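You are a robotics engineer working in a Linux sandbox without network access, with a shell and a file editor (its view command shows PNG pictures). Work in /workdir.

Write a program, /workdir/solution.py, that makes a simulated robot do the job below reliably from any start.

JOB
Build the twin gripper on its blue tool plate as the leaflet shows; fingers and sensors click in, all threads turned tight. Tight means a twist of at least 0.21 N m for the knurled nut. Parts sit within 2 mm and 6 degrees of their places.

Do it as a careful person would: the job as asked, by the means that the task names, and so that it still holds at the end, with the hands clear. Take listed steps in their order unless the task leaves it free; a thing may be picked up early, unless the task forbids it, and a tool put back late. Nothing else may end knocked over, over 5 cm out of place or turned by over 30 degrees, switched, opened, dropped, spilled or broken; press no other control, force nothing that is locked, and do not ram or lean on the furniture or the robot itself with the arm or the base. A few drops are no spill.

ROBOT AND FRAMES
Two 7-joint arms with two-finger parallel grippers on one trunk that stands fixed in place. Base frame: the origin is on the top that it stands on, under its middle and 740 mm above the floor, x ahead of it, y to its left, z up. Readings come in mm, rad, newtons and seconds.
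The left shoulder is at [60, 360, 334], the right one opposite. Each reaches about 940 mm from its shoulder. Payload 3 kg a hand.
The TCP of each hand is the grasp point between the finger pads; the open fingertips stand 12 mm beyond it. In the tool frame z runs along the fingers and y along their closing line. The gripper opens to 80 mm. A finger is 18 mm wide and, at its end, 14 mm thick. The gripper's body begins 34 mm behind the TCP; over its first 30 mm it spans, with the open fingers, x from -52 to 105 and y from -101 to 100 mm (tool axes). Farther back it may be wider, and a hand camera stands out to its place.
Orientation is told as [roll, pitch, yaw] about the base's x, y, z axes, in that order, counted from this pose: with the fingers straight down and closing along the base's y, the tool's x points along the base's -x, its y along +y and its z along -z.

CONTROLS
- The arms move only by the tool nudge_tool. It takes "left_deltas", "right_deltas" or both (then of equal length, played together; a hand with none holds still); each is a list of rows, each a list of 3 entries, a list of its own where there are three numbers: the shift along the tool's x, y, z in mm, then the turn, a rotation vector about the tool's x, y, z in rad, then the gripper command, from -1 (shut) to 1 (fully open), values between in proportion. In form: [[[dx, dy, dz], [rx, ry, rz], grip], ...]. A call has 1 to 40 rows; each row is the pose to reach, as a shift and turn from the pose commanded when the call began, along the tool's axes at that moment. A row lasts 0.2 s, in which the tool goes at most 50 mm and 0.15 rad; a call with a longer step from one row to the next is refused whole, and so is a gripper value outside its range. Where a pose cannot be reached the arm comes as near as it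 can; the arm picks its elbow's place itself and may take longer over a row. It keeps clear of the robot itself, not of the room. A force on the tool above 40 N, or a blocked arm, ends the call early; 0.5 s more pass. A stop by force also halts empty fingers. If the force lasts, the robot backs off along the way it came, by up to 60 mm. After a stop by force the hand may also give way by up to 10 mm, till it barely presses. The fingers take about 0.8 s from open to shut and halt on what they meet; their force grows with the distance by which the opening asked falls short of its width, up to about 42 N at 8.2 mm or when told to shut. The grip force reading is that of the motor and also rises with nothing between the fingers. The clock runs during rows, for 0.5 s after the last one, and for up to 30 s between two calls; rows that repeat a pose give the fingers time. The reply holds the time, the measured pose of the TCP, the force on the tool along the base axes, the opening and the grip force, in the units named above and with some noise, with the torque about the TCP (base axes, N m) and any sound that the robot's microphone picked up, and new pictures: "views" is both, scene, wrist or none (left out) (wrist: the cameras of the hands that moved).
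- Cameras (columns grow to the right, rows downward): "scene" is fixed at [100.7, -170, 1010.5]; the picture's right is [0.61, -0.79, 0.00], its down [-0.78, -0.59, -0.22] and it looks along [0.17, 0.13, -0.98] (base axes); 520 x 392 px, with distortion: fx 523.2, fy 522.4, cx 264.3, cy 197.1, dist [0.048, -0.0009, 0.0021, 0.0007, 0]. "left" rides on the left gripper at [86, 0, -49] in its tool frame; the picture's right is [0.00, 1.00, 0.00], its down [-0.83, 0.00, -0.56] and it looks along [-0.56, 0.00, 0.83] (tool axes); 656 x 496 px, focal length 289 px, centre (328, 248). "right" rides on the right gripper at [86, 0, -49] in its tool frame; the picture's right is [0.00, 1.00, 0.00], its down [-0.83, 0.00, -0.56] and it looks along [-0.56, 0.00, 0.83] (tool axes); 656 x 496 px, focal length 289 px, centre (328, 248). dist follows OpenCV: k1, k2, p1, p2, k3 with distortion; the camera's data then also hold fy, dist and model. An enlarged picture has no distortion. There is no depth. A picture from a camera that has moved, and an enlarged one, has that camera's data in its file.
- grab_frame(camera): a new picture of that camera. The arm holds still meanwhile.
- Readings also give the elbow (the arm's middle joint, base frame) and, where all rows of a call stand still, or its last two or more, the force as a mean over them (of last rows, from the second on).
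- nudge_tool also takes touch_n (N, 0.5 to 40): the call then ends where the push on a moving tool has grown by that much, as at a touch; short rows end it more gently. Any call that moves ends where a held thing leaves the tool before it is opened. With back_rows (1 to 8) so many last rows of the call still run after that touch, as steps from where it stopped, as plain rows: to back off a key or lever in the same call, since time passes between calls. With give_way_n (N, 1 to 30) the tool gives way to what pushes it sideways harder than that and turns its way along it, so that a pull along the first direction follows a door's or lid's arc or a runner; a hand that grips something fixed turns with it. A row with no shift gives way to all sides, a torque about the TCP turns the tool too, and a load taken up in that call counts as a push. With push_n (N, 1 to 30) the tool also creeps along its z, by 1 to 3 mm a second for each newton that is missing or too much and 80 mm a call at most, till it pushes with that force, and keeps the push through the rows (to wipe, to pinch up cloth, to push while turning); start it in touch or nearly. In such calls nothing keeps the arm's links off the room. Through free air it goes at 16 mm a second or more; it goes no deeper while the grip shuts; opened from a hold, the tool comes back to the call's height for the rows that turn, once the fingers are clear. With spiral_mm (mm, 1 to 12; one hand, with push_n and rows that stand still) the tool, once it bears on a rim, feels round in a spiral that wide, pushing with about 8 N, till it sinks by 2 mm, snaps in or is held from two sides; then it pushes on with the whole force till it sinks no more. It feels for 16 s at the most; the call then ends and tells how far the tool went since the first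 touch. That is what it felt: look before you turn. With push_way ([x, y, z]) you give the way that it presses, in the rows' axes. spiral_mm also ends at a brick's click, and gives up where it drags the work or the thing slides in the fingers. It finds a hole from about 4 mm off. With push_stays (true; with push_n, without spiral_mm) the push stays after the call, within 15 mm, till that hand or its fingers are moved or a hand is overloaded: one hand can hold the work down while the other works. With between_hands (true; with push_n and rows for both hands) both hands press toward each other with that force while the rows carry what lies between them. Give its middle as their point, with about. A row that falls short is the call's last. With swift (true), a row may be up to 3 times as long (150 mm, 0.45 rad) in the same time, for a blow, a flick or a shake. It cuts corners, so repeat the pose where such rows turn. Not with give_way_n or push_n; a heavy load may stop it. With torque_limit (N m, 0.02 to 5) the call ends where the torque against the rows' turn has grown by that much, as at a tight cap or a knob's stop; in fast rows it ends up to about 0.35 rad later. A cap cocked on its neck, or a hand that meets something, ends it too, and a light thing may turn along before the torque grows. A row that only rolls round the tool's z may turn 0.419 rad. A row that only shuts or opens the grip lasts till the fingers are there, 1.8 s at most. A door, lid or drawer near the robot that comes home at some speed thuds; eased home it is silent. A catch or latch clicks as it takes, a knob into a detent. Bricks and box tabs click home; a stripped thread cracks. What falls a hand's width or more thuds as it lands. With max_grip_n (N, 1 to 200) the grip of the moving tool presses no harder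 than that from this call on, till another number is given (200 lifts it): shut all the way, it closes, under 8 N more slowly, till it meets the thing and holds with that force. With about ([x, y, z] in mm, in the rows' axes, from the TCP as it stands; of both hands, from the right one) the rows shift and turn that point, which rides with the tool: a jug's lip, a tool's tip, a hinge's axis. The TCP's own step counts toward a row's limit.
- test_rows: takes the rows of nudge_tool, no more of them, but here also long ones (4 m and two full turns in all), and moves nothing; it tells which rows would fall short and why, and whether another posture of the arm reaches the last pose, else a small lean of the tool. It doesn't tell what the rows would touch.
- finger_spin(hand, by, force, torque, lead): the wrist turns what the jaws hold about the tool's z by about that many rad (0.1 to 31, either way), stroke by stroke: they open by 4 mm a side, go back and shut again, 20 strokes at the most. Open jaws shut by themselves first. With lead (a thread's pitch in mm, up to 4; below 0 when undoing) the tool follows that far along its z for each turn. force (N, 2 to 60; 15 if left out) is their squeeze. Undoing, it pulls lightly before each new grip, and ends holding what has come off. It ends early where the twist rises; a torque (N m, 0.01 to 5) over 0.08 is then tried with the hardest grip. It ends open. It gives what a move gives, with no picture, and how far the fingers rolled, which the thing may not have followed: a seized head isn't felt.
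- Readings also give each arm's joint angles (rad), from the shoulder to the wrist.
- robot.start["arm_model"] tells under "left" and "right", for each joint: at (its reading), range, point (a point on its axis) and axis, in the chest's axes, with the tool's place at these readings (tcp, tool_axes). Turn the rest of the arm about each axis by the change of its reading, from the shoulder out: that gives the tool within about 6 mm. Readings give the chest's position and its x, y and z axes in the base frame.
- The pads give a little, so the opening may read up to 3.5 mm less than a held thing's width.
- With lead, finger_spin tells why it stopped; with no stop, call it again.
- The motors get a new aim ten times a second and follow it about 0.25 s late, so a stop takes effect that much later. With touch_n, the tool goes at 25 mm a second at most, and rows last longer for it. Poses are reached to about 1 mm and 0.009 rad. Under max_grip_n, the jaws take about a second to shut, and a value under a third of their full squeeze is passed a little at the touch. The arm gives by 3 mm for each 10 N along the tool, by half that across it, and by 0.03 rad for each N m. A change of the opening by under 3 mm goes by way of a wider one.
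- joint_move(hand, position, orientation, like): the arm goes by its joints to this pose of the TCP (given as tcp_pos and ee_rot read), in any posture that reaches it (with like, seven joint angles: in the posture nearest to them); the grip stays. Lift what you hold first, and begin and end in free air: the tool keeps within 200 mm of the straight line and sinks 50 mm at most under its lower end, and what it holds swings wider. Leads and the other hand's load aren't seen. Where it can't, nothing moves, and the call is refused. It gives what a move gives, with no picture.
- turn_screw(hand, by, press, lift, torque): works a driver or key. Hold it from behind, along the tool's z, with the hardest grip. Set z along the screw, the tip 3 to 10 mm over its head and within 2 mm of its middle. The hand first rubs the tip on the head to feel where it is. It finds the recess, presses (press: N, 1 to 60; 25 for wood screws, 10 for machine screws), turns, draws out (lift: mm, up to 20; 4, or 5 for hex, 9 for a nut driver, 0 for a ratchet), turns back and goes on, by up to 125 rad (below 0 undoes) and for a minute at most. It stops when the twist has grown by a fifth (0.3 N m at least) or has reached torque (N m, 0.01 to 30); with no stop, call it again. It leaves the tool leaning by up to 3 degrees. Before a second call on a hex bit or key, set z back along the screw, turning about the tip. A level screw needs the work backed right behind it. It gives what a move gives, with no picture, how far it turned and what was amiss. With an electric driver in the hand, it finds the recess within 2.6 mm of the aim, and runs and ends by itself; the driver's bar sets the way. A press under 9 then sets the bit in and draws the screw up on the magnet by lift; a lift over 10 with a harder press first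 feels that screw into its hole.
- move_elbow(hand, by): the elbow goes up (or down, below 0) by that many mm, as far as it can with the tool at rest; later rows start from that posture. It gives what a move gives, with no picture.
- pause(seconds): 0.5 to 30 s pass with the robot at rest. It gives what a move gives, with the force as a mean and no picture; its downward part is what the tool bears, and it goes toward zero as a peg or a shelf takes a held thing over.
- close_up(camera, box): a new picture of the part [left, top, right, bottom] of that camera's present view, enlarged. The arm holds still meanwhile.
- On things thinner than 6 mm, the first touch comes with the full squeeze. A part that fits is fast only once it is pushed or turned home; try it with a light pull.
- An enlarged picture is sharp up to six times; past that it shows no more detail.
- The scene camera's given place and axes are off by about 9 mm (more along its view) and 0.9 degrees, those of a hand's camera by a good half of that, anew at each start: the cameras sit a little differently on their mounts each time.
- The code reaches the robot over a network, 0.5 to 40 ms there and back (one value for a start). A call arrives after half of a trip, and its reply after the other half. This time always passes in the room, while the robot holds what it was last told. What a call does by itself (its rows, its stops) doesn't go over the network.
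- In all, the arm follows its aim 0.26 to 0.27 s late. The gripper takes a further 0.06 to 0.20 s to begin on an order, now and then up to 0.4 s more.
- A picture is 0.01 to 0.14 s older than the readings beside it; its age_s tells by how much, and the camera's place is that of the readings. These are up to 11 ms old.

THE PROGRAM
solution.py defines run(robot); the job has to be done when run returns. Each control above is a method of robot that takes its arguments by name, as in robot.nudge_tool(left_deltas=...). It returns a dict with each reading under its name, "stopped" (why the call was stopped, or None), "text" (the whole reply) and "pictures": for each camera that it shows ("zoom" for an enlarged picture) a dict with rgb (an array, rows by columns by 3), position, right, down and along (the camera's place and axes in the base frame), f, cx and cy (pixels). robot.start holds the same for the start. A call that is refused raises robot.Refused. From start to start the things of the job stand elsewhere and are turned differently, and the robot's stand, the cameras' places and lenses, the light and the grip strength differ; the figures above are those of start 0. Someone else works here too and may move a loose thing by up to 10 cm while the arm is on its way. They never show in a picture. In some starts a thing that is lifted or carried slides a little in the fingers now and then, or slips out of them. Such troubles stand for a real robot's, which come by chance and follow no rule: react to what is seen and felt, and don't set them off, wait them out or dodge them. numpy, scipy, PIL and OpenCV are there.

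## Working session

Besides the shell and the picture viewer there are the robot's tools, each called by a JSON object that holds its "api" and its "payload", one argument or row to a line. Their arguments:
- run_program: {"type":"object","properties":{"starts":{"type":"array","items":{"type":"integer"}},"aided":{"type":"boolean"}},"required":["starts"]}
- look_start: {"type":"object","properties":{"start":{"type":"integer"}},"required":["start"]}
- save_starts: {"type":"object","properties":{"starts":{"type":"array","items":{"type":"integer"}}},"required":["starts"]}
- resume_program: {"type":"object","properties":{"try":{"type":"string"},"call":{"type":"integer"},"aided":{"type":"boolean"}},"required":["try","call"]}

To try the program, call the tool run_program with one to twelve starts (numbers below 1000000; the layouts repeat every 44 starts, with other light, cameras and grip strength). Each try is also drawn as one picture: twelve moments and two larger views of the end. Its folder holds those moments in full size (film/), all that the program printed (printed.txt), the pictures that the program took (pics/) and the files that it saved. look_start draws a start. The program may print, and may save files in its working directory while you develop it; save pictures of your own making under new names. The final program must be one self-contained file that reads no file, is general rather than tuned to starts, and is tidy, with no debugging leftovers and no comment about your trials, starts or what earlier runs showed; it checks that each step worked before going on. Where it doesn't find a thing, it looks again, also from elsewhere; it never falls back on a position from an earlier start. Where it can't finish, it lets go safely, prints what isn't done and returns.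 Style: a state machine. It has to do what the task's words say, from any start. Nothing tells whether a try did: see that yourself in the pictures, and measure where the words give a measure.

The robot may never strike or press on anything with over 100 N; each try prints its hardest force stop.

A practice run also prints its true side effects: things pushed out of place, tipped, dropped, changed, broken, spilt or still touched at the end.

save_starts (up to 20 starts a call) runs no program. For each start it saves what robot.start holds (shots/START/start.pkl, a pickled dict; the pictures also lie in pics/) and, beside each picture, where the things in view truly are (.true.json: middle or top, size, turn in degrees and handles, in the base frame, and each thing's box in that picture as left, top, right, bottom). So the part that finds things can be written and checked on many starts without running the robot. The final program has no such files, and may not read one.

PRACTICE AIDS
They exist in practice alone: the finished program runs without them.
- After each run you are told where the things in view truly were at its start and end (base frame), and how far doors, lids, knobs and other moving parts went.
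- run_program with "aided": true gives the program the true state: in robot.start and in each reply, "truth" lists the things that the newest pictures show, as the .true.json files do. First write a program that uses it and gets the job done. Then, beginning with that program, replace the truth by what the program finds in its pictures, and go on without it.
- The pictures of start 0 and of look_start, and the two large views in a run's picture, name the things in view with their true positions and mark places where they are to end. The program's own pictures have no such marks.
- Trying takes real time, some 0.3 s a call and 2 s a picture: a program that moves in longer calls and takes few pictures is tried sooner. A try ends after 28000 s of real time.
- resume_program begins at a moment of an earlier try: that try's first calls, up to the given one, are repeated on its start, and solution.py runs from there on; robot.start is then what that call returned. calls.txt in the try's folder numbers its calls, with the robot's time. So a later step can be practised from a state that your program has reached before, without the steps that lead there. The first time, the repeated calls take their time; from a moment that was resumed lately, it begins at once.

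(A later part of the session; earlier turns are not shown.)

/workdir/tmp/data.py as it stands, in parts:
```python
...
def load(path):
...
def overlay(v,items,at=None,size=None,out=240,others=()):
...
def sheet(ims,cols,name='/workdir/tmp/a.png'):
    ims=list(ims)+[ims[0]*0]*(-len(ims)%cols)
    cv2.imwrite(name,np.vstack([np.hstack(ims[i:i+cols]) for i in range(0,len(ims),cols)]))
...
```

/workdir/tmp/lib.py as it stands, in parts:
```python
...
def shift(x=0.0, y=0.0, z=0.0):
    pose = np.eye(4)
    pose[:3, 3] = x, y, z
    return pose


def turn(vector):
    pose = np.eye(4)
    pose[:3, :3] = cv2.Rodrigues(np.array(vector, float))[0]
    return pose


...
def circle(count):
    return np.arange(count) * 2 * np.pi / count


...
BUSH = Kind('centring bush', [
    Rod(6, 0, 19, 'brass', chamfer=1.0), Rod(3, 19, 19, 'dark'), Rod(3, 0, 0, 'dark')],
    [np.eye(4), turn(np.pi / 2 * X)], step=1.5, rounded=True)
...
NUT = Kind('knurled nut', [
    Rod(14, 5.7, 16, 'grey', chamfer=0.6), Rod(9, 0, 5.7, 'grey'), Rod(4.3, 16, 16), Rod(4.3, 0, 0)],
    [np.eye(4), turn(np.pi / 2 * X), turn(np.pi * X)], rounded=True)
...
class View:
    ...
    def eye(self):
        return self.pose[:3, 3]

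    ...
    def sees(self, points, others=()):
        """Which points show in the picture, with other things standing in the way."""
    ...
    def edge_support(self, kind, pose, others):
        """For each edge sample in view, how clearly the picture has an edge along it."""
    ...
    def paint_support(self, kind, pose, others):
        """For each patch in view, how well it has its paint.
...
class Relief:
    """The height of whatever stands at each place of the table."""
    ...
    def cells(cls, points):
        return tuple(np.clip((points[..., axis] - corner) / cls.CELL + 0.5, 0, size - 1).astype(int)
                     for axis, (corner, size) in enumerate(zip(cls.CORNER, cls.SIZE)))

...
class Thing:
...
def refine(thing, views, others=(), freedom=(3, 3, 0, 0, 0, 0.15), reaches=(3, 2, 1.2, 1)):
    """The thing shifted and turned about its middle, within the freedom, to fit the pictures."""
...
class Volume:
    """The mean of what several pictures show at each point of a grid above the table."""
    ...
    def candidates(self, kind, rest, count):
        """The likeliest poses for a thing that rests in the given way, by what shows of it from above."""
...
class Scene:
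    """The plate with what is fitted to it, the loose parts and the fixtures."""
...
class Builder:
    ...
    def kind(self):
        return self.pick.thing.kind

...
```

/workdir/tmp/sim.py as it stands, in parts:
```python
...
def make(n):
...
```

```bash
cd /workdir; cat src/b_shapes.py src/c_vision.py
```

```text
# ---------------------------------------------------------------- shapes

def line(a, b, step):
    """Samples of a straight edge: rows of a point and the edge's direction there."""
    a, b = np.asarray(a, float), np.asarray(b, float)
    count = max(1, round(np.linalg.norm(b - a) / step))
    points = a + (b - a) * ((np.arange(count) + 0.5) / count)[:, None]
    return np.hstack([points, np.tile(unit(b - a), (count, 1))])


def ring(x, y, z, radius, step):
    angle = circle(max(10, round(2 * np.pi * radius / step)))
    cos, sin, flat = np.cos(angle), np.sin(angle), np.zeros_like(angle)
    return np.c_[x + radius * cos, y + radius * sin, z + flat, -sin, cos, flat]


def across_slab(start, way, low, high):
    """Between which shares of its way a ray is within the bounds."""
    way = np.where(abs(way) < 1e-9, 1e-9, way)
    a, b = (low - start) / way, (high - start) / way
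    return np.minimum(a, b), np.maximum(a, b)


class Box:
    """A block; one without thickness is a mark on a face."""

    def __init__(self, a, b, paint=None):
        self.low, self.high = np.minimum(a, b).astype(float), np.maximum(a, b).astype(float)
        self.paint = paint
        self.flat = (self.high - self.low).min() == 0
        self.corners = np.array(list(itertools.product(*zip(self.low, self.high))))

    def moved(self, offset):
        return Box(self.low + offset, self.high + offset, self.paint)

    def holds(self, points, margin=0.0):
        return ((points >= self.low - margin) & (points <= self.high + margin)).all(-1)

    def blocks(self, points, eye):
        enter, leave = across_slab(points, eye - points, self.low + 0.2, self.high - 0.2)
        return np.maximum(enter.max(-1), 0) < np.minimum(leave.min(-1), 1)

    def skin(self, step):
        """Points on the faces, with their normals."""
        faces = []
        for axis, (level, sign) in itertools.product(range(3), ((self.low, -1), (self.high, 1))):
            lines = [spread(low, high, step) for low, high in zip(self.low, self.high)]
            lines[axis] = level[axis:axis + 1]
            face = np.stack(np.meshgrid(*lines), -1).reshape(-1, 3)
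            faces.append(np.hstack([face, np.tile(sign * np.eye(3)[axis], (len(face), 1))]))
        return np.vstack(faces)

    def inner(self, depth):
        """The same shape with its faces' borders left out by so much."""
        depth = np.minimum(depth, (self.high - self.low) / 2)
        return Box(self.low + depth, self.high - depth), depth

    def edges(self, step):
        corners = np.unique(self.corners, axis=0)
        return np.vstack([line(a, b, step) for a, b in itertools.combinations(corners, 2)
                          if np.count_nonzero(a - b) == 1])

    def outline(self, eye, step):
        return np.zeros((0, 6))


class Rod:
    """An upright cylinder with chamfered ends; one without height is a round mark."""

    def __init__(self, radius, bottom, top, paint=None, at=(0, 0), chamfer=0.0):
        self.radius, self.bottom, self.top, self.chamfer = radius, bottom, top, chamfer
        self.at, self.paint, self.flat = np.array(at, float), paint, bottom == top

    def moved(self, offset):
        return Rod(self.radius, self.bottom + offset[2], self.top + offset[2], self.paint,
                   self.at + offset[:2], self.chamfer)

    def holds(self, points, margin=0.0):
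        return ((np.linalg.norm(points[..., :2] - self.at, axis=-1) <= self.radius + margin)
                & (points[..., 2] >= self.bottom - margin) & (points[..., 2] <= self.top + margin))

    def blocks(self, points, eye):
        way = eye - points
        enter, leave = across_slab(points[:, 2], way[:, 2], self.bottom + 0.2, self.top - 0.2)
        enter, leave = np.maximum(enter, 0), np.minimum(leave, 1)
        offset, way = points[:, :2] - self.at, way[:, :2]
        nearest = np.clip(-(offset * way).sum(1) / ((way ** 2).sum(1) + 1e-9), enter, leave)
        return (enter < leave) & (np.linalg.norm(offset + nearest[:, None] * way, axis=1) < self.radius - 0.2)

    def skin(self, step):
        faces = []
        for z in spread(self.bottom, self.top, step):
            rim = ring(*self.at, z, self.radius, step)
            faces.append(np.hstack([rim[:, :3], cross(rim[:, 3:], Z)]))
        for (z, sign), radius in itertools.product(((self.bottom, -1), (self.top, 1)),
                                                   spread(0, self.radius, step)[1:]):
            rim = ring(*self.at, z, radius, step)
            faces.append(np.hstack([rim[:, :3], np.tile(sign * Z, (len(rim), 1))]))
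        return np.vstack(faces)

    def inner(self, depth):
        depth = np.array([depth, depth, min(depth, (self.top - self.bottom) / 2)])
        return Rod(self.radius - depth[0], self.bottom + depth[2], self.top - depth[2], at=self.at), depth

    def edges(self, step):
        return np.vstack([ring(*self.at, z, self.radius, step)
                          for z in {self.bottom + self.chamfer, self.top - self.chamfer}])

    def outline(self, eye, step):
        """The two lines along which the side turns away from the eye."""
        offset = eye[:2] - self.at
        if self.flat or np.linalg.norm(offset) < 3 * self.radius:
            return np.zeros((0, 6))
        angles = np.arctan2(offset[1], offset[0]) + np.arccos(self.radius / np.linalg.norm(offset)) * np.r_[-1, 1]
        feet = self.at + self.radius * np.c_[np.cos(angles), np.sin(angles)]
        return np.vstack([line((*foot, self.bottom + 1), (*foot, self.top - 1), step) for foot in feet])


PAINTS = ('mat', 'grey', 'dark', 'blue', 'green', 'orange', 'yellow', 'brass')


class Kind:
    """The shape of one sort of thing, with the samples by which pictures are matched to it."""

    def __init__(self, name, shapes, rests=(np.eye(4),), step=2.0, rounded=False):
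        self.name, self.shapes, self.step, self.rounded = name, shapes, step, rounded
        self.solids = [shape for shape in shapes if not shape.flat]
        self.points = np.vstack([solid.skin(1.9)[:, :3] for solid in self.solids])
        self.coarse = np.vstack([solid.skin(9)[:, :3] for solid in self.solids])
        self.middle = (self.points.min(0) + self.points.max(0)) / 2
        self.radius = np.linalg.norm(self.points - self.middle, axis=1).max()
        self.rests = [self.on_table(rest) for rest in rests]
        self.attitudes = [turn(tilt * X) @ turn(spin * Z) @ shift(*-self.middle) for tilt in spread(0, np.pi, 0.4)
                          for spin in circle(1 if rounded else max(1, round(12 * np.sin(tilt))))]
        self.edges = np.vstack([self.creases(shape) for shape in shapes])
        self.patches = np.vstack([self.painted(shape) for shape in shapes if shape.paint])

    def on_table(self, pose):
        """The pose with the thing's middle over the origin and its lowest point at zero."""
        x, y, _ = carry(pose, [self.middle])[0]
        return shift(-x, -y, -carry(pose, self.points)[:, 2].min()) @ pose

    def holds(self, points, margin=0.0):
        return np.any([solid.holds(points, margin) for solid in self.solids], axis=0)

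    def blocks(self, points, eye):
        return np.any([solid.blocks(points, eye) for solid in self.solids], axis=0)

    def creases(self, shape):
        """A shape's edges, less those where it runs flush into another one."""
        edges = shape.edges(self.step)
        if shape.flat or isinstance(shape, Rod):
            return edges
        first = np.roll(edges[:, 3:], 1, axis=1)
        second = np.roll(first, 1, axis=1)
        filled = sum(self.holds(edges[:, :3] + 0.2 * (a * first + b * second)).astype(int)
                     for a, b in itertools.product((-1, 1), repeat=2))
        return edges[filled % 2 == 1]

    def painted(self, shape):
        """Rows of a point on the open surface, its normal and the number of its paint."""
        inner, depth = shape.inner(1.3)
        skin = inner.skin(1.5 * self.step)
        skin[:, :3] += skin[:, 3:] * depth
        keep = ~self.holds(skin[:, :3] + 0.5 * skin[:, 3:])
        if shape.flat:
            keep &= self.holds(skin[:, :3] - 0.5 * skin[:, 3:]) & (abs(skin[:, 3:]) @ depth == 0)
        else:
            for mark in self.shapes:
                keep &= ~(mark.flat & mark.holds(skin[:, :3], 1.0))
        return np.c_[skin[keep], np.full(keep.sum(), PAINTS.index(shape.paint))]

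    def visible_edges(self, eye):
        edges = np.vstack([self.edges] + [solid.outline(eye, self.step) for solid in self.solids])
        rays = unit(eye - edges[:, :3])
        return edges[~self.blocks(edges[:, :3] + 1.2 * rays, eye) & (abs((rays * edges[:, 3:]).sum(1)) < 0.95)]

    def visible_patches(self, eye):
        patches = self.patches[(unit(eye - self.patches[:, :3]) * self.patches[:, 3:6]).sum(1) > 0.35]
        return patches[~self.blocks(patches[:, :3], eye)]


def finger(name, paint, side):
    """A finger whose blade stands on the given side (in x) of its base."""
    shapes = [Box((-4.5, -4.5, 0), (4.5, 4.5, 9), 'grey'), Box((-8, -8, 9), (8, 8, 21), paint),
              Box((0, -8, 21), (8 * side, 8, 53), paint)]
    rests = [np.eye(4), turn(np.pi / 2 * X), turn(-np.pi / 2 * X), turn(side * np.pi / 2 * Y),
             turn(-side * (np.pi / 2 + 0.245) * Y), turn(np.pi * X)]
    return Kind(name, shapes, rests)


SIDES = (-1, 1)
PLATE = Kind('tool plate', [
    Box((-90, -60, 0), (90, 60, 12), 'blue'), Box((-25, -53, 12), (25, -39, 12), 'grey'),
    *[Rod(4, 12, 27, at=(52 * side, -42), chamfer=1.0) for side in SIDES],
    *[Rod(radius, 12, 12, at=(52 * side, y)) for side in SIDES for radius, y in ((7, 12), (5, 47))]], step=4.0)
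BUSH = Kind('centring bush', [
    Rod(6, 0, 19, 'brass', chamfer=1.0), Rod(3, 19, 19, 'dark'), Rod(3, 0, 0, 'dark')],
    [np.eye(4), turn(np.pi / 2 * X)], step=1.5, rounded=True)
BODY = Kind('gripper body', [
    Box((-23, -14, 0), (23, 14, 46), 'grey'), Box((-14, -68, 0), (14, -14, 8), 'grey'),
    *[Box((2.5 * side, -11, 46), (22.5 * side, 11, 58), 'grey') for side in SIDES],
    *[Box((7.2 * side, -5.3, 58), (17.8 * side, 5.3, 58), 'dark') for side in SIDES],
    Box((-23, -14, 18), (23, -14, 28), 'dark'), Rod(4.6, 8, 8, at=(0, -54))],
    [np.eye(4), turn(np.pi / 2 * Y), turn(-np.pi / 2 * Y), turn(-np.pi / 2 * X), turn(np.pi * X),
     turn(0.72 * X)], step=3.0)
NUT = Kind('knurled nut', [
    Rod(14, 5.7, 16, 'grey', chamfer=0.6), Rod(9, 0, 5.7, 'grey'), Rod(4.3, 16, 16), Rod(4.3, 0, 0)],
    [np.eye(4), turn(np.pi / 2 * X), turn(np.pi * X)], rounded=True)
SENSOR = Kind('sleeve sensor', [
    Rod(4, 0, 8.2, 'grey', chamfer=0.6), Rod(8.4, 8.2, 12.4, 'grey'), Rod(6, 12.4, 32.3, 'grey'),
    Rod(7, 32.3, 58, 'yellow', chamfer=0.4)],
    [np.eye(4), turn(1.6 * X), turn(np.pi * X)], rounded=True)
VEE = finger('vee finger', 'green', 1)
FLAT = finger('flat finger', 'orange', -1)
HOLES = [(x, y) for x in (-22, 22) for y in (-22, 22)]  # of the finger stand; a peg fits them only crosswise
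STAND_FEET = [Box((-62, -12, 0), (62, 12, 3.3), 'grey'), *[Rod(5, 3.3, 5.5, at=(52 * side, 0)) for side in SIDES]]
FINGER_STAND = Kind('finger stand', [
    Box((-40, -40, 0), (40, 40, 15.8), 'grey'), *STAND_FEET,
    *[Box((x - 4.6, y - 4.6, 15.8), (x + 4.6, y + 4.6, 15.8)) for x, y in HOLES]], step=4.0)
SENSOR_STAND = Kind('sensor stand', [
    Box((-40, -15, 0), (40, 15, 15.8), 'grey'), *STAND_FEET,
    *[Rod(4.7, 15.8, 15.8, at=(22 * side, 0)) for side in SIDES]], step=4.0)
PARTS = (BUSH, BODY, NUT, SENSOR, VEE, FLAT)
FINGERS = (VEE, FLAT)
CLICKING = (SENSOR, VEE, FLAT)


# ---------------------------------------------------------------- pictures

PICTURE = np.array([656.0, 496.0])
FOCAL = 289.0
MAT_COLOUR = np.array([-0.31, -0.2, 4.7], np.float32)
FOOT = 60, 360  # where the left arm stands; the right one is opposite
CAMERA = shift(86, 0, -49) @ turn(-0.595 * Y) @ turn(np.pi / 2 * Z)  # in the tool frame


def edge_field(image, floor):
    """Per pixel the clear edge that runs there, as cos and sin of twice its normal's angle."""
    dx, dy = (cv2.Sobel(image, cv2.CV_32F, *order, scale=1 / 8) for order in ((1, 0), (0, 1)))
    xx, yy, xy = (cv2.GaussianBlur((a * b).sum(2), (0, 0), 0.6) for a, b in ((dx, dx), (dy, dy), (dx, dy)))
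    return np.dstack([xx - yy, 2 * xy]) / (xx + yy + floor ** 2)[..., None]


def sample(image, pixels):
    """An image's values at an array of pixels; zero outside of it."""
    flat = pixels.reshape(-1, 2).astype(np.float32)
    padded = np.resize(flat, (len(flat) // 1000 + 1, 1000, 2))
    values = cv2.remap(image, padded, None, cv2.INTER_LINEAR)
    return values.reshape(-1, *image.shape[2:])[:len(flat)].reshape(pixels.shape[:-1] + image.shape[2:])


def ramp(values, none, full):
    """Zero at one bound and beyond, one at the other bound and beyond."""
    return np.clip((values - none) / (full - none), 0, 1)


def behind_feet(points, eye):
    """Which points are hidden by the foot of an arm."""
    return np.any([Rod(60, -10, 400, at=(FOOT[0], side * FOOT[1])).blocks(np.array(points), eye) for side in SIDES], axis=0)


class View:
    """One picture of a hand camera."""

    def __init__(self, picture, arm, past_load=False):
        self.arm, self.opening = arm, arm.width
        self.covered = [arm.load] if past_load and len(arm.load) else []
        self.rgb = picture['rgb']
        self.focal, self.centre = picture['f'], np.array([picture['cx'], picture['cy']]) - 0.5
        self.reported = shift(*picture['position'])
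        axes = np.array([picture['right'], picture['down'], picture['along']]).T
        self.reported[:3, :3] = Rotation.from_matrix(axes).as_matrix()
        self.tool = self.reported @ inverse(CAMERA)
        colours = self.colours()[::4, ::4]
        greenish = (abs(colours - MAT_COLOUR) < (0.15, 0.15, 1.2)).all(-1)
        if greenish.mean() > 0.25 and self.focal < 1.5 * FOCAL:
            arm.mat_colour = np.median(colours[greenish], axis=0)

    @property
    def pose(self):
        return self.reported @ self.arm.mount

    @property
    def eye(self):
        return self.pose[:3, 3]

    def project(self, points):
        seen = carry(inverse(self.pose), points)
        return seen[..., :2] / np.maximum(seen[..., 2:], 1) * self.focal + self.centre

    def scale(self, point):
        """Pixels per mm at a point."""
        return self.focal / max((point - self.eye) @ self.pose[:3, 2], 1)

    def colours(self):
        """Per pixel the logarithms of red over green, of blue over green and of green."""
        red, green, blue = cv2.split(np.log(cv2.GaussianBlur(self.rgb.astype(np.float32), (0, 0), 0.7) + 4))
        return np.dstack([red - green, blue - green, green])

    def paints(self):
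        """Per pixel how well it matches each paint (0 to 255), judged against the mat's colour."""
        red, blue, light = cv2.split(self.colours() - self.arm.mat_colour)
        matches = {
            'mat': ramp(np.hypot(red, blue), 0.12, 0.06) * ramp(light, -1.6, -1.1),
            'grey': ramp(np.hypot(red - 0.3, blue - 0.13), 0.22, 0.13) * ramp(light, -1.3, -0.8),
            'dark': ramp(light, -0.3, -0.8),
            'blue': ramp(blue - red, 0.15, 0.4) * ramp(blue, 0.15, 0.3),
            'green': ramp(red, -0.15, -0.4) * ramp(blue, 0.2, 0.0),
            'orange': ramp(red, 0.48, 0.62) * ramp(blue, 0.0, -0.2),
            'yellow': ramp(blue, -0.15, -0.35) * ramp(abs(red - 0.38), 0.25, 0.15) * ramp(light, -0.8, -0.4),
            'brass': ramp(blue - 0.4 * red, -0.1, -0.25) * ramp(abs(red - 0.3), 0.5, 0.38)}
        return (255 * np.dstack([matches[paint] for paint in PAINTS])).astype(np.uint8)

    def tone(self):
        return cv2.GaussianBlur(np.sqrt(self.rgb.astype(np.float32)), (0, 0), 0.6)

    def edge_field(self):
        return edge_field(self.tone, 0.25)

    def free(self):
        """One where the picture is not covered by the hand itself."""
        mask = np.ones(self.rgb.shape[:2], np.uint8)
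        for points in [box.corners for box in finger_boxes(self.opening) + HAND[:1]] + self.covered:
            points = carry(self.tool, points + 1.2 * np.sign(points - points.mean(0)))
            cv2.fillConvexPoly(mask, cv2.convexHull(self.project(points).round().astype(np.int32)), 0)
        return cv2.erode(mask, np.ones((5, 5), np.uint8), borderValue=0)

    def sees(self, points, others=()):
        """Which points show in the picture, with other things standing in the way."""
        seen = (sample(self.free, self.project(points)) > 0) & ~behind_feet(points, self.eye)
        for other in others:
            if seen.any():
                to_other = inverse(other.pose)
                seen[seen] = ~other.kind.blocks(carry(to_other, points[seen]), carry(to_other, [self.eye])[0])
        return seen

    def edges_of(self, kind, pose, others=()):
        """The edge samples of a thing that show in this picture, in its own frame."""
        edges = kind.visible_edges(carry(inverse(pose), [self.eye])[0])
        points = carry(pose, edges[:, :3])
        return edges[self.sees(points + 1.2 * unit(self.eye - points), others)]

    def edge_support(self, kind, pose, others):
        """For each edge sample in view, how clearly the picture has an edge along it."""
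        edges = self.edges_of(kind, pose, others)
        points, directions = carry(pose, edges[:, :3]), edges[:, 3:] @ pose[:3, :3].T
        du, dv = unit(self.project(points + 0.1 * directions) - self.project(points)).T
        normals = unit(cross(points - self.eye, directions))
        found = sample(self.edge_field, self.project(points + np.array([-0.5, 0, 0.5])[:, None, None] * normals))
        return np.max(found[..., 0] * (dv ** 2 - du ** 2) - found[..., 1] * 2 * du * dv, axis=0)

    def paint_support(self, kind, pose, others):
        """For each patch in view, how well it has its paint.

        Metal mirrors the ground unless it faces up: bare metal tells nothing then, and brass looks dark on the plate.
        """
        patches = kind.visible_patches(carry(inverse(pose), [self.eye])[0])
        points, normals = carry(pose, patches[:, :3]), patches[:, 3:6] @ pose[:3, :3].T
        paints, facing_up = patches[:, 6].astype(int), normals[:, 2] > 0.6
        matches = sample(self.paints, self.project(points)) / 255
        darkened = (paints == PAINTS.index('brass')) & ~facing_up & (carry(pose, [kind.middle])[0, 2] > 11)
        support = np.maximum(matches[np.arange(len(paints)), paints], darkened * matches[:, PAINTS.index('dark')])
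        return support[((paints > PAINTS.index('dark')) | facing_up) & self.sees(points + 0.5 * normals, others)]

    def find_edges(self, points, directions, reach):
        """For each edge sample a plane through the eye and the picture's nearest edge, and a weight."""
        normals = unit(cross(points - self.eye, directions))
        pixel = 1 / self.scale(points.mean(0))
        reach = max(reach, 1.3 * pixel)
        step = max(0.5 * pixel, reach / 12)
        offsets = np.arange(-np.ceil(reach / step) - 2, np.ceil(reach / step) + 3) * step
        grid = points[:, None] + normals[:, None] * offsets[:, None]
        profile = np.mean([sample(self.tone, self.project(grid + along * directions[:, None]))
                           for along in (-0.6, 0, 0.6)], axis=0)
        slope = np.linalg.norm(profile[:, 2:] - profile[:, :-2], axis=2)
        before, here, after = slope[:, :-2], slope[:, 1:-1], slope[:, 2:]
        offsets = offsets[2:-2]
        appeal = np.where((here >= before) & (here > after), np.sqrt(here), 0) * np.exp(-(offsets / reach) ** 2)
        best = np.arange(len(points)), appeal.argmax(1)
        bend = np.maximum(2 * here[best] - before[best] - after[best], 1e-6)
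        offset = offsets[best[1]] + step * np.clip((after[best] - before[best]) / bend / 2, -0.5, 0.5)
        weight = (appeal[best] > 0) * here[best] ** 2 / (here[best] ** 2 + 0.5 ** 2)
        return unit(cross(points + normals * offset[:, None] - self.eye, directions)), weight


def fit(kind, views, model, spreads, reaches, others=()):
    """The numbers for which model(numbers, view), a pose, lays a thing's edges on the pictures'."""
    spreads = np.asarray(spreads, float)
    numbers = np.zeros(len(spreads))
    for reach in reaches:
        found = []
        for view in views:
            pose = model(numbers, view)
            edges = view.edges_of(kind, pose, others)
            if len(edges) > 5:
                points = carry(pose, edges[:, :3])
                normals, weights = view.find_edges(points, edges[:, 3:] @ pose[:3, :3].T, reach)
                slopes = [((carry(model(numbers + 1e-3 * change, view), edges[:, :3]) - points) * normals).sum(1)
                          for change in np.diag(spreads)]
                noise = np.full(len(points), np.hypot(0.15, 0.4 / view.scale(points.mean(0))))
                found.append(np.c_[((points - view.eye) * normals).sum(1), weights, noise, 1e3 * np.array(slopes).T])
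        if not found:
            break
        found = np.vstack(found)
        (misses, weights, noise), slopes = found[:, :3].T, found[:, 3:]
        step = np.zeros(len(spreads))
        for _ in range(5):
            trust = weights / noise ** 2 / (1 + ((misses + slopes @ step) / np.maximum(noise, reach / 4)) ** 2) / 6
            step = -np.linalg.solve(slopes.T @ (slopes * trust[:, None]) + np.eye(len(spreads)),
                                    slopes.T @ (misses * trust) + numbers / spreads)
        numbers = numbers + step * spreads
    return numbers
```

```bash
cd /workdir; cat tmp/data.py tmp/lg.sh tmp/t53.py dev_log.py exp_drop.py; cat tmp/ed.py
```

```text
import sys,pickle,glob,time; sys.path.insert(0,'/workdir')
import numpy as np,cv2
src=''.join(open(f).read() for f in sorted(glob.glob('/workdir/src/*.py')))
open('/workdir/tmp/lib.py','w').write(src)
from lib import *
np.set_printoptions(suppress=True, precision=2, linewidth=200)
KINDS_BY_NAME={k.name:k for k in (PLATE,BUSH,BODY,NUT,SENSOR,VEE,FLAT)}
class Fake:
    Refused=Exception
def load(path):
    log=pickle.load(open(f'/workdir/runs/{path}/log.pkl','rb'))
    f=Fake(); f.start=log[0][2]; arms={s:Arm(f,s) for s in('left','right')}; arms['left'].other,arms['right'].other=arms['right'],arms['left']
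    views=[];T={}
    for i,(name,kw,r,tag) in enumerate(log):
        if not isinstance(r,dict): continue
        for t in r.get('truth') or []: T[t['name'],tuple(t['centre'])]=t
        if 'left_tcp_pos' in r:
            for a in arms.values(): a.read(r)
        if name in('grab_frame','close_up'):
            p=dict(list(r['pictures'].values())[0]); p['rgb']=cv2.imdecode(np.frombuffer(p['rgb'],np.uint8),1)
            v=View(p,arms[kw['camera']]); v.tag=tag; v.truth=r.get('truth'); v.n=i; views.append(v)
    return arms,views,list(T.values())
def true_pose(t):
    k=KINDS_BY_NAME[t['name']]
    return shift(t['centre'][0],t['centre'][1],t['foot_top_z'][0])@turn(np.radians(t['yaw'])*Z)@k.rests[0]
def overlay(v,items,at=None,size=None,out=240,others=()):
    im=v.rgb[:,:,::-1]
    if at is None: M=np.array([[1,0,0],[0,1,0.]]); dim=(656,496)
    else:
        u=v.project([at])[0]; s=out/(size*v.scale(np.array(at))); M=np.array([[s,0,out/2-s*u[0]],[0,s,out/2-s*u[1]]]); dim=(out,out)
    im=cv2.warpAffine(im,M,dim,flags=cv2.INTER_CUBIC)
    for k,pose in items:
        e=v.edges_of(k,pose,others)
        for u in v.project(carry(pose,e[:,:3]))@M[:,:2].T+M[:,2]: cv2.circle(im,tuple((u*16).round().astype(int)),10,(255,0,255),-1,cv2.LINE_AA,4)
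    return im[::-1,::-1].copy()
def sheet(ims,cols,name='/workdir/tmp/a.png'):
    ims=list(ims)+[ims[0]*0]*(-len(ims)%cols)
    cv2.imwrite(name,np.vstack([np.hstack(ims[i:i+cols]) for i in range(0,len(ims),cols)]))
SETS=['013_start0','013_start30']+[f'014_start{s}' for s in (19,21,38,12,4,40,47,13,16,46)]
#!/bin/bash
# lg.sh RUN [tail]
grep -E "PLAN|!!|LOST|stock" /workdir/runs/$1/log.txt | sed -E 's/ q\[[^]]*\]//; s/ stroke 0//; s/   stock .*missing/   stock/; s/centring //g; s/gripper //g; s/knurled //g; s/sleeve //g; s/ finger//g; s/ +/ /g' | uniq -c | sed -E 's/^ +1 //; s/^ +//' | cut -c1-170 | tail -${2:-14}
from data import *
from sim import make
run='028_start129'
arms,views,truth=load(run); M=pickle.load(open(f'/workdir/runs/{run}/mounts.pkl','rb'))
for a in arms.values(): a.mount=M[a.side]
V=[v for v in views if v.tag=='find']
for vs,lo,hi in ((V[:3],(0,-340),(450,140)),(V[3:12],)+Scene.AREA):
    _,S=make(f'/workdir/runs/{run}/last.pkl'); t0=time.time()
    print([(k.name,t.middle,round(t.rating,2)) for k in PARTS for t in S.finds_on_plate(k,Volume(vs,lo,hi))],time.time()-t0)
    print([(round(S.in_hole(BUSH,S.seat(s),s.depth,vs).rating,2)) for s in S.slots[:2]])
    print([(t.kind.name,t.middle,t.rating) for t in S.search(Volume(vs,lo,hi))],time.time()-t0)
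    print([(t.middle,round(t.rating,2)) for t in S.odd_finds(BUSH,Volume(vs,lo,hi))])


CAP = 5400
LOG = open('log.txt', 'w')
def note(*a): print(*a, file=LOG, flush=True)
def sixs(p): v = untwist(p); return f'{v[:3]} {np.degrees(v[3:]).round(1)}'

import fcntl
@contextlib.contextmanager
def slot_lock():
    try: files = [open(f'/tmp/devlock{i}', 'a') for i in range(3)]
    except OSError:
        yield; return
    got = None
    while not got:
        for f in files:
            try: fcntl.flock(f, fcntl.LOCK_EX | fcntl.LOCK_NB); got = f; break
            except OSError: pass
        else: time.sleep(1)
    try: yield
    finally:
        for f in files: f.close()

def run(robot):
    robot = Recorder(robot)
    b = Builder(robot)
    t00 = time.time(); events = []
    def true_near(kind, mid):
        return min((t for t in robot.last.get('truth') or [] if t['name'] == kind.name), key=lambda t: np.linalg.norm(t['centre'] - mid), default=None)
    step0 = b.step
    def step(state):
        robot.tag = state.__name__; t0 = time.time()
        note(f'== {state.__name__} call {len(robot.log)} t={robot.last["t"]:.0f} real={t0-t00:.0f} cpu={time.process_time():.0f}')
        if t0 - t00 > CAP: note('   !! CAP'); events.append('CAP'); return None
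        if state.__name__ in ('choose', 'inspect', 'finish'):
            S = b.scene
            pickle.dump(dict(start={k: v for k, v in robot.start.items() if k != 'pictures'}, things=[(t.kind.name, t.pose) for t in S.things], heights=S.fixtures.heights, open_mat=S.open_mat,
                             slots=[(s.filled, s.started) for s in S.slots], arms=[a.side for a in b.planner.arms]), open('scene.pkl' if b.moves == 0 else 'last.pkl', 'wb'))
        if state.__name__ in ('take_stock', 'find0'):
            with slot_lock(): nxt = step0(state)
        else: nxt = step0(state)
        if state.__name__ == 'choose' and nxt == b.approach:
            p, q = b.pick, b.place
            note(f'   PLAN {p.arm.side} {p.thing.kind.name} at {p.thing.middle.round()} up{p.thing.pose[2,2]:.1f} lean {np.degrees(p.grasp.lean):.0f} w{p.grasp.width} open {p.opening} m{p.merit:.2f} q{p.hover.round(1)} -> {q.slot or ("stand" if q.holder else q.pose[:2,3].round())} m{q.merit:.2f} stroke {np.degrees(q.stroke):.0f} cpu {time.time()-t0:.0f}')
        if state.__name__ in ('take_stock', 'find') or (state.__name__ == 'confirm' and nxt != b.choose):
            note('   stock', ' '.join(f'{t.kind.name.replace(" finger", "").split()[-1]}{t.rating:.2f}' for t in b.scene.things), 'missing', [k.name for k in PARTS if b.scene.missing(k) > 0], [(t['centre'], t['tilt']) for t in robot.last.get('truth') or [] if any(k.name == t['name'] and b.scene.missing(k) > 0 for k in PARTS)])
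        if state.__name__ == 'calibrate':
            pickle.dump({a.side: a.mount for a in b.planner.arms}, open('mounts.pkl', 'wb'))
            note('   mounts', [(a.side, sixs(a.mount)) for a in b.planner.arms])
        return nxt
    b.step = step
    play0 = Arm.play
    def play(arm, rows, **kw):
        ok = play0(arm, rows, **kw)
        tail = [l for l in arm.text.split('chest axes')[-1].split('\n')[1:] if not l.startswith('stop') and 'head pan' not in l and 'head tilt' not in l]
        if robot.tag in ('insert', 'start_nut', 'screw', 'tighten', 'release', 'set_down', 'press', 'drag', 'rake') or tail or (arm.stopped):
            rel = ''
            if b.place: rel = ('part-place ' + str(((arm.pose @ b.held) - b.place.pose)[:3, 3].round(1))) if b.held is not None else 'tool ' + str((lambda v: np.r_[v[:3], 57.3 * v[3:]].round(1))(untwist(inverse(b.place.pose @ b.pick.grasp.pose) @ arm.pose)))
            note(f'   mv#{len(robot.log)-1}', ' '.join(f'{k[:5]}{v:.3g}' for k, v in kw.items() if k != 'push_way'), rel, 'F', arm.force.round(1), f'w{arm.width:.1f} sq{arm.squeeze:.0f}', (arm.stopped or '').replace('stopped in ', '').replace(' hand)', ')').replace('the force on the tool changed by as much as', 'touch')[:50], *[l[:70] for l in tail])
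        return ok
    Arm.play = play
    hold0 = b.sight_hold
    def sight_hold(view):
        r = hold0(view)
        v = untwist(b.held @ inverse(b.gripped)); mid = carry(view.tool @ b.held, [b.kind.middle])[0]; tr = true_near(b.kind, mid)
        note(f'      hold {np.r_[v[:3], v[3:] * 57.3].round(1)} s={r:.2f}', f'true-est {(tr["centre"] - mid).round(1)} tilt {tr["tilt"]}' if tr else '')
        return r
    b.sight_hold = sight_hold
    follow0 = b.follow_holder
    def follow_holder(view, part):
        h = b.place.holder; p0 = h.pose
        try: follow0(view, part)
        finally:
            v = untwist(inverse(p0) @ h.pose)
            note(f'      {h.kind.name[-5:]} d {v[:2].round(1)} {v[5] * 57.3:.1f} r={h.rating:.2f}')
    b.follow_holder = follow_holder
    hole0 = Scene.in_hole
    def in_hole(s, kind, seat, depth, views):
        t = hole0(s, kind, seat, depth, views); tr = true_near(kind, t.middle)
        note(f'      seated {kind.name} dz {t.pose[2, 3] - seat[2, 3]:.2f} r={t.rating:.2f}', f'true {tr["foot_top_z"]} yaw {tr["yaw"]} off {np.linalg.norm((tr["centre"] - t.middle)[:2]):.0f}' if tr else '')
        return t
    Scene.in_hole = in_hole
    lose0 = Scene.lose
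    def lose(s, thing):
        tr = true_near(thing.kind, thing.middle)
        note('   LOST', thing.kind.name, thing.middle.round(), f'true {tr["centre"]} tilt {tr["tilt"]}' if tr else '')
        lose0(s, thing)
    Scene.lose = lose
    import builtins
    def say(*a, **k):
        if 'file' not in k: note('   ..' if str(a[0]).startswith('not done') else '   !!', *a)
        else: builtins.print(*a, **k)
    globals()['print'] = say
    try:
        b.run()
    except Exception:
        note(traceback.format_exc()); builtins.print(traceback.format_exc()[-150:])
    robot.save()
    builtins.print(f'filled {sum(s.filled for s in b.scene.slots)} moves {b.moves} troubles {b.troubles} real={time.time()-t00:.0f} cpu={time.process_time():.0f}', *events)


deliver0 = Builder.deliver
def deliver(self):
    if not hasattr(self, 'rng'):
        self.rng = np.random.default_rng(int(abs(self.scene.plate.pose[0, 3]) * 1000)); self.drops = set(self.rng.choice(np.arange(1, 14), 3, replace=False).tolist())
    if self.moves in self.drops:
        self.drops.remove(self.moves); arm = self.arm
        self.check_hold()
        route = arm.route(self.place.hover, self.scene.cover(), [])
        if route:
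            for q in route[:-1]: arm.jump(q)
            share = self.rng.uniform(0.85, 1) if self.rng.random() < 0.6 else self.rng.uniform(0.1, 0.9)
            arm.jump(arm.joints + share * (route[-1] - arm.joints))
            note('   !! TESTDROP', self.kind.name, arm.pose[:3, 3].round())
            arm.move(opening=self.pick.grasp.width + 20, rest=1); arm.move(opening=0)
            arm.travel(self.place.hover, self.scene.cover())
    return deliver0(self)
Builder.deliver = deliver
def _p(path): return '/workdir/src/'+path+('' if path.endswith('.py') else '.py')
def sub(path, old, new, count=1):
    s=open(_p(path)).read(); assert s.count(old)>=1, (path, old[:70]); open(_p(path),'w').write(s.replace(old,new,count))
def between(path, start, end, new):
    s=open(_p(path)).read(); a=s.index(start); b=s.index(end,a) if end else len(s); open(_p(path),'w').write(s[:a]+new+s[b:])
```

```bash
cd /workdir; for r in 193 191 184 186; do echo "--- $r"; tmp/lg.sh 031_start$r 9; done; echo; grep -v "^==" runs/031_start176/log.txt | tail -22 | cut -c1-170
```

```text
--- 193
== take_stock call 43 t=62 real=59 cpu=4
stock [] []
3  stock ['bush'] [([244.0, 6.0, 10.0], 0), ([441.0, 205.0, 10.0], 0)]
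stock [] []
4  stock ['bush'] [([244.0, 6.0, 10.0], 0), ([441.0, 205.0, 10.0], 0)]
--- 191
stock [] []
PLAN left bush at [ 273. -101. 10.] up1.0 lean 0 w12 open 25 m0.58 -> the bush on the left m0.42 cpu 9
!! TESTDROP bush [287. -87. 101.]
!! deliver: the bush is not in thes
stock [] []
PLAN left bush at [ 221. -165. 10.] up1.0 lean 0 w12 open 25 m0.44 -> the bush on the left m0.42 cpu 1
PLAN right bush at [ 326. -115. 6.] up0.0 lean 68 w12 open 25 m0.24 -> [ 480. -360.] m0.62 cpu 3
!! deliver: stopped (right hand): the held thing left the tool; the commanded pose is now the measured one
7  stock ['bush'] [([581.0, 414.0, 6.0], 90), ([362.0, 9.0, 13.0], 0)]
--- 184
!! deliver: the nut is not in thes
stock [] []
stock ['nut'] [([266.0, 273.0, 14.0], 90), ([287.0, -15.0, 28.0], 0)]
stock [] []
stock ['nut'] [([266.0, 273.0, 14.0], 90), ([287.0, -15.0, 28.0], 0)]
stock [] []
2  stock ['nut'] [([266.0, 273.0, 14.0], 90), ([287.0, -15.0, 28.0], 0)]
stock [] []
3  stock ['nut'] [([266.0, 273.0, 14.0], 90), ([287.0, -15.0, 28.0], 0)]
--- 186
PLAN left sensor at [ 389. -110. 29.] up1.0 lean 0 w14 open 27 m1.00 -> the sensor on the right m0.63 cpu 3
PLAN left sensor at [ 74. -130. 29.] up1.0 lean 30 w14 open 27 m0.26 -> the sensor on the left m0.32 cpu 6
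PLAN left vee at [ 406. -308. 26.] up1.0 lean 0 w16 open 29 m1.00 -> the vee on the right m0.91 cpu 1
!! TESTDROP vee [279. -44. 178.]
!! deliver: the vee is not in thes
2  stock [] []
PLAN left flat at [421. 140. 26.] up1.0 lean 0 w16 open 29 m0.99 -> the flat on the right m0.91 cpu 1
PLAN right vee at [ 347. -169. 26.] up1.0 lean 0 w16 open 29 m0.58 -> the vee on the left m0.64 cpu 1
PLAN left flat at [ 152. -165. 26.] up1.0 lean 0 w16 open 29 m0.52 -> the flat on the left m0.32 cpu 1

      hold [-0.9  0.2 -0.   0.1  0.1 -0. ] s=0.75 true-est [-0.3  1.6  1. ] tilt 1
      plate d [-1.3 -0.2] -0.1 r=0.86
   mv#511  part-place [ 0.5  0.2 17.4] F [-0.5  0.7 -0.8] w15.6 sq28 
      hold [-1.6  0.2 -0.   0.   0.2 -0. ] s=0.51 true-est [-0.1  2.2  1.5] tilt 0
      plate d [-0.3  0.1] -0.2 r=0.90
   mv#513  part-place [-0.5 -0.3 10.8] F [-0.4  0.1 -0.4] w15.6 sq28 
   mv#514 touch17.4 part-place [-0.3 -1.1 -1.3] F [ 0.2 -0.7  0.3] w15.6 sq28 row 19 (left): touch was asked; the commanded pose heard: snap
   mv#515  part-place [-0.3 -1.1 -1.4] F [-0.1 -1.   0.4] w22.6 sq0 
   mv#516  tool [  2.   -1.3 -54.6  -0.2  -0.2  -0.4] F [-0.4 -1.   0.3] w22.6 sq0 
      plate d [-0.9 -0.4] 0.4 r=0.87
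      seated flat finger dz -0.73 r=0.96 true [61.0, 114.0] yaw -84.0 off 1
      seated gripper body dz -0.45 r=0.83 true [12.0, 70.0] yaw -85.0 off 1
      seated gripper body dz 4.59 r=0.74 true [12.0, 70.0] yaw -85.0 off 2
      seated knurled nut dz 0.22 r=0.81 true [20.0, 36.0] yaw -41.0 off 1
      seated knurled nut dz 0.12 r=0.81 true [20.0, 36.0] yaw 51.0 off 0
      seated sleeve sensor dz -0.46 r=0.83 true [4.0, 62.0] yaw 105.0 off 1
      seated sleeve sensor dz -2.30 r=0.86 true [4.0, 62.0] yaw 84.0 off 1
      seated vee finger dz -0.42 r=0.84 true [61.0, 114.0] yaw -85.0 off 1
      seated vee finger dz -0.30 r=0.83 true [61.0, 114.0] yaw -84.0 off 1
      seated flat finger dz -0.24 r=0.87 true [61.0, 114.0] yaw -84.0 off 1
      seated flat finger dz -1.34 r=0.86 true [61.0, 114.0] yaw -84.0 off 1
   .. not done: the gripper body on the right
```

```bash
cd /workdir/tmp; cat sim.py | head -40; cat > t60.py <<'E'
from data import *
from sim import make
run='031_start193'
arms,views,truth=load(run); M=pickle.load(open(f'/workdir/runs/{run}/mounts.pkl','rb'))
for a in arms.values(): a.mount=M[a.side]
print([(v.n,v.tag) for v in views])
_,S=make(f'/workdir/runs/{run}/scene.pkl')
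p=np.array([441,205,10.])
print(S.open_mat[Relief.cells(p)], S.fixtures.heights[Relief.cells(p)])
ims=[overlay(v,[(BUSH,shift(441,205,0))],p,160) for v in views if v.sees([p])[0]][:12]
sheet(ims,6)
print([(t.kind.name,t.middle) for t in S.things])
print([(t['name'],t['centre']) for t in truth if 'bush' in t['name']])
E
python t60.py
```

```text
# planner-only simulation on saved scenes: N (tmp/scenes/N.pkl) or a path
from data import *
ALL={k.name:k for k in PARTS+(PLATE,FINGER_STAND,SENSOR_STAND)}
def make(n):
    d=pickle.load(open(n if '/' in n else f'/workdir/tmp/scenes/{n}.pkl','rb'))
    f=Fake(); f.start=d['start']; arms=[Arm(f,x) for x in('left','right')]; arms[0].other,arms[1].other=arms[1],arms[0]
    S=Scene(); S.fixtures=Relief(np.maximum(d["heights"],np.where(np.hypot(Relief.places()[0]-60,abs(Relief.places()[1])-360)<99,225,-100)).astype(np.float32)); S.open_mat=d['open_mat']; T=[Thing(ALL[k],p) for k,p in d['things']]
    S.plate=T[0]; S.loose=[t for t in T if t.kind in PARTS]; S.stands=[t for t in T[1:] if t.kind not in PARTS]
    for sl,(f,s) in zip(S.slots,d.get('slots',())):
        if f: S.mark(sl,True)
        sl.started=s
    return [a for a in arms if a.side in d.get('arms',('left','right'))],S
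if __name__=='__main__':
  for n in sys.argv[1:]:
    arms,S=make(n); P=Planner(S,arms); out=[]; t0=time.time(); slow=0; RT=0
    for a in arms: a.joints=Kinematics.PARKED.copy()
    while S.due() and len(out)<20:
        t1=time.time(); pick,place=P.next_move(S.due()); slow=max(slow,time.time()-t1)
        if not pick:
            sl=S.due()[0]; th=min([t for t in S.loose if t.kind is sl.kind],key=lambda t:len(P.picks(t,S.relief(t),grasps(t.kind))))
            out.append(f'STUCK({sl},picks {len(P.picks(th,S.relief(th),grasps(th.kind)))} at {th.middle.round()})'); S.loose.remove(th); S.mark(sl,True); continue
        legs=''; t2=time.time()
        def go(a,q):
            global legs
            if abs(a.joints-q).max()>0.01:
                r=a.route(q,S.cover(),[]); legs+=str(len(r)) if r else '!'
                if not r: pickle.dump((a.side,a.joints,q,a.other.joints,a.width,a.load,S.cover().heights,n),open(f'/workdir/tmp/fail_{int(time.time()*10)%100000}.pkl','wb'))
                a.joints=q
        a=pick.arm; a.width=pick.opening; go(a.other,Kinematics.PARKED); go(a,pick.hover); a.width=pick.grasp.width; a.load=carry(inverse(pick.grasp.pose),pick.thing.kind.coarse); go(a,place.hover); a.load=NO_POINTS; RT+=time.time()-t2
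        if place.slot and place.slot.filled:
            g=place.pose@shift(*-np.array(place.slot.place)); S.dragged=S.dragged@inverse(S.plate.pose)@g; out.append(f'DRAG{(g-S.plate.pose)[:2,3].round()}'); S.plate.pose=g; continue
        S.loose.remove(pick.thing); tilt=np.degrees(np.arccos(-np.clip((pick.pose@pick.grasp.pose)[2,2],-1,1)))
        out.append(f"{pick.arm.side[0]}{pick.thing.kind.name.split()[-1 if 'finger' not in pick.thing.kind.name else 0][:3]}{'' if place.slot else '>stand' if place.holder else '>set'}{f'L{np.degrees(pick.grasp.lean):.0f}' if pick.grasp.lean>.01 else ''}:{pick.merit*100:.0f}/{place.merit*100:.0f}"+(f's{np.degrees(place.stroke):.0f}' if place.stroke else '')+'|'+legs)
        if len(sys.argv)<3: print(out[-1],round(time.time()-t1,1),flush=True)
        if place.slot: S.mark(place.slot,True)
        else: S.loose.append(Thing(pick.thing.kind,place.pose))
    print(n,f'{time.time()-t0:.0f}s/{slow:.0f}s/{RT:.0f}s',' '.join(out),flush=True)
[(7, 'survey'), (9, 'survey'), (11, 'survey'), (13, 'survey'), (15, 'survey'), (20, 'survey'), (23, 'survey'), (25, 'survey'), (27, 'survey'), (29, 'calibrate'), (31, 'calibrate'), (33, 'calibrate'), (38, 'calibrate'), (40, 'calibrate'), (42, 'calibrate'), (47, 'confirm'), (49, 'confirm'), (51, 'confirm'), (53, 'find'), (55, 'find'), (57, 'find'), (59, 'find'), (64, 'find'), (66, 'find'), (68, 'find'), (70, 'find'), (72, 'find'), (77, 'find'), (80, 'find'), (82, 'find'), (84, 'find'), (89, 'find'), (91, 'find'), (93, 'find'), (95, 'find'), (97, 'find'), (103, 'find'), (105, 'find'), (107, 'find'), (109, 'find'), (114, 'find'), (116, 'find'), (118, 'find'), (120, 'find'), (122, 'find'), (127, 'confirm'), (129, 'confirm'), (131, 'confirm'), (133, 'find'), (135, 'find'), (137, 'find'), (139, 'find'), (144,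 'find'), (146, 'find'), (148, 'find'), (150, 'find'), (152, 'find'), (157, 'find'), (159, 'find'), (161, 'find'), (163, 'find'), (168, 'find'), (170, 'find'), (172, 'find'), (174, 'find'), (176, 'find')]
True -100.0
[('tool plate', array([370.03, -64.15,  13.5 ])), ('knurled nut', array([ 212.33, -187.38,    8.  ])), ('sleeve sensor', array([ 273.78, -389.56,   29.  ])), ('sleeve sensor', array([ 420.28, -319.07,   29.  ])), ('knurled nut', array([311.94,  81.75,   8.  ])), ('vee finger', array([ 537.6 , -295.98,   26.5 ])), ('vee finger', array([ 343.34, -382.45,   26.5 ])), ('flat finger', array([ 177.79, -380.29,   26.5 ])), ('gripper body', array([425.32, 159.21,  29.  ])), ('gripper body', array([339.39, 201.25,  29.  ])), ('flat finger', array([ 393.69, -175.15,   26.5 ])), ('centring bush', array([245.14,   5.89,   9.5 ])), ('finger stand', array([ 296.04, -244.78,    7.9 ])), ('sensor stand', array([ 316.06, -334.92,    7.9 ]))]
[('centring bush', [244.0, 6.0, 10.0]), ('centring bush', [481.0, 197.0, 10.0]), ('centring bush', [441.0, 205.0, 10.0])]
```

View /workdir/tmp/a.png

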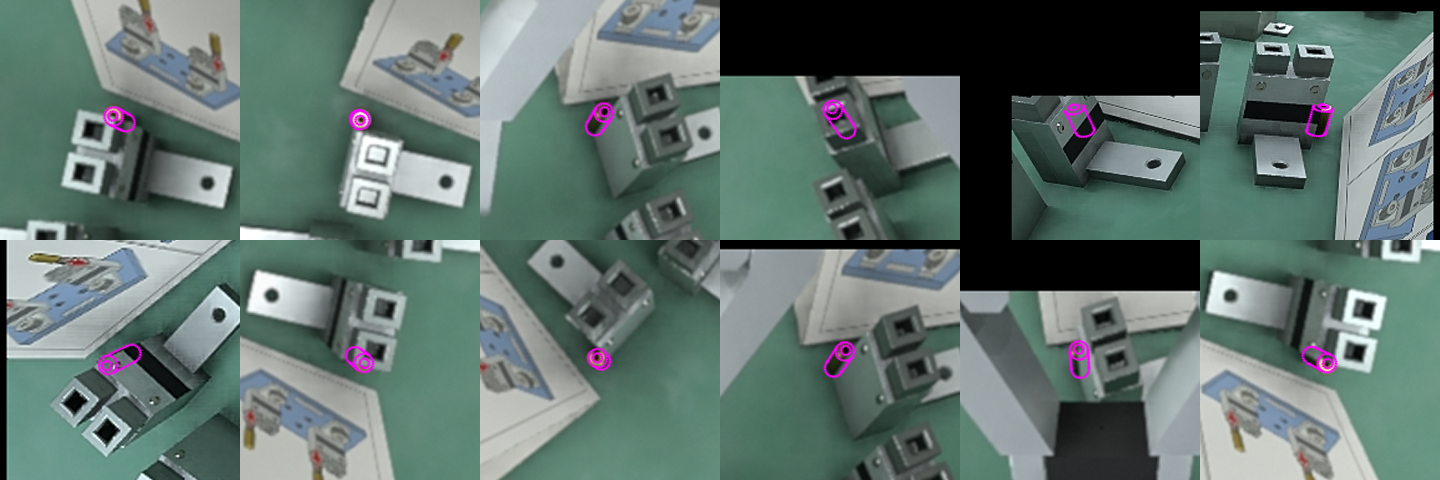

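```bash
cd /workdir/tmp; cat > t61.py <<'E'
from data import *
from sim import make
def groups(views):
    out=[];cur=[]
    for v in views:
        if cur and (v.tag!=cur[-1].tag or (len(cur)>=9 and v.arm.side=='left' and cur[-1].arm.side=='right')): out.append(cur);cur=[]
        cur.append(v)
    return out+[cur]
def setup(run,scene='last.pkl'):
    import os
    arms,views,truth=load(run); M=pickle.load(open(f'/workdir/runs/{run}/mounts.pkl','rb'))
    for a in arms.values(): a.mount=M.get(a.side,np.eye(4))
    p=f'/workdir/runs/{run}/{scene}'
    if not os.path.exists(p): p=f'/workdir/runs/{run}/scene.pkl'
    return arms,views,truth,p
if __name__=='__main__':
  for run,kind,pose in (('031_start193',BUSH,shift(441,205,0)),):
    arms,views,truth,p=setup(run)
    for g in groups(views):
        if g[0].tag not in('find',): continue
        _,S=make(p)
        t=refine(Thing(kind,pose),g,S.things)
        e=np.concatenate([v.edge_support(kind,t.pose,S.things) for v in g]); pa=np.concatenate([v.paint_support(kind,t.pose,S.things) for v in g])
        vol=Volume(g,*Scene.AREA)
        c=vol.candidates(kind,kind.rests[0],30)
        print(g[0].n,len(g),t.middle,round(t.rating,2),e.mean().round(2),pa.mean().round(2),[(i,round(float(x.rating),2)) for i,x in enumerate(c) if np.linalg.norm(x.middle-t.middle)<5],[round(float(x.rating),2) for x in c[:5]])
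E
python t61.py
```

```text
53 13 [441.21 204.07   9.5 ] 0.59 0.52 0.67 [(20, 0.22)] [0.57, 0.32, 0.3, 0.29, 0.29]
89 9 [440.85 204.3    9.5 ] 0.56 0.7 0.45 [] [0.52, 0.31, 0.31, 0.3, 0.29]
114 5 [441.05 204.4    9.5 ] 0.63 0.56 0.7 [(7, 0.28)] [0.6, 0.38, 0.34, 0.31, 0.29]
133 13 [441.35 204.08   9.5 ] 0.54 0.53 0.56 [(16, 0.23)] [0.54, 0.32, 0.32, 0.31, 0.31]
168 5 [440.76 204.06   9.5 ] 0.6 0.75 0.49 [] [0.51, 0.38, 0.38, 0.36, 0.29]
```

```bash
cd /workdir/tmp; cat > t62.py <<'E'
from t61 import *
arms,views,truth,p=setup('031_start184')
_,S=make(p)
ims=[]
for g in groups(views)[-12:]:
    if g[0].tag not in('find','confirm'): continue
    best=max((refine(Thing(NUT,shift(266,273)@turn(a*Z)@NUT.rests[1]),g,S.things) for a in circle(12)),key=lambda t:t.rating)
    t=best
    e=np.concatenate([v.edge_support(NUT,t.pose,S.things) for v in g]); pa=np.concatenate([v.paint_support(NUT,t.pose,S.things) for v in g])
    print(g[0].tag,g[0].n,len(g),t.middle,round(t.rating,2),e.mean().round(2),pa.mean().round(2),len(pa))
    if g[0].tag=='confirm' and len(ims)<6: ims+=[overlay(v,[(NUT,t.pose)],t.middle,60) for v in g]+[overlay(v,[],t.middle,60) for v in g]
arms,views,truth,p=setup('031_start193')
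p=np.array([441,205,10.])
ims+=[overlay(v,[],p,60) for v in views if v.n in (9,13,47,49,51,57,127,129,131) and v.sees([p])[0]][:4]
p=np.array([244,6,10.])
ims+=[overlay(v,[],p,60) for v in views if v.sees([p])[0]][:2]
sheet(ims,6)
E
python t62.py
```

```text
find 233 3 [266.33 272.76  13.97] 0.71 0.53 0.96 109
confirm 239 3 [266.   273.    13.97] 0.0 nan nan 0
find 247 9 [265.97 272.79  13.97] 0.72 0.52 0.99 186
confirm 270 3 [266.   273.    13.97] 0.0 nan nan 0
find 281 9 [265.77 273.17  13.97] 0.69 0.48 0.99 197
confirm 303 3 [266.   273.    13.97] 0.0 nan nan 0
find 312 13 [265.98 272.9   13.97] 0.71 0.51 1.0 192
find 348 5 [265.91 273.11  13.97] 0.71 0.5 0.99 204
confirm 358 3 [266.   273.    13.97] 0.0 nan nan 0
find 368 9 [265.99 273.4   13.97] 0.71 0.5 1.0 204/workdir/tmp/t62.py:10: RuntimeWarning: Mean of empty slice.
  print(g[0].tag,g[0].n,len(g),t.middle,round(t.rating,2),e.mean().round(2),pa.mean().round(2),len(pa))
numpy/_core/_methods.py:144: RuntimeWarning: invalid value encountered in scalar divide
  ret = ret.dtype.type(ret / rcount)
```

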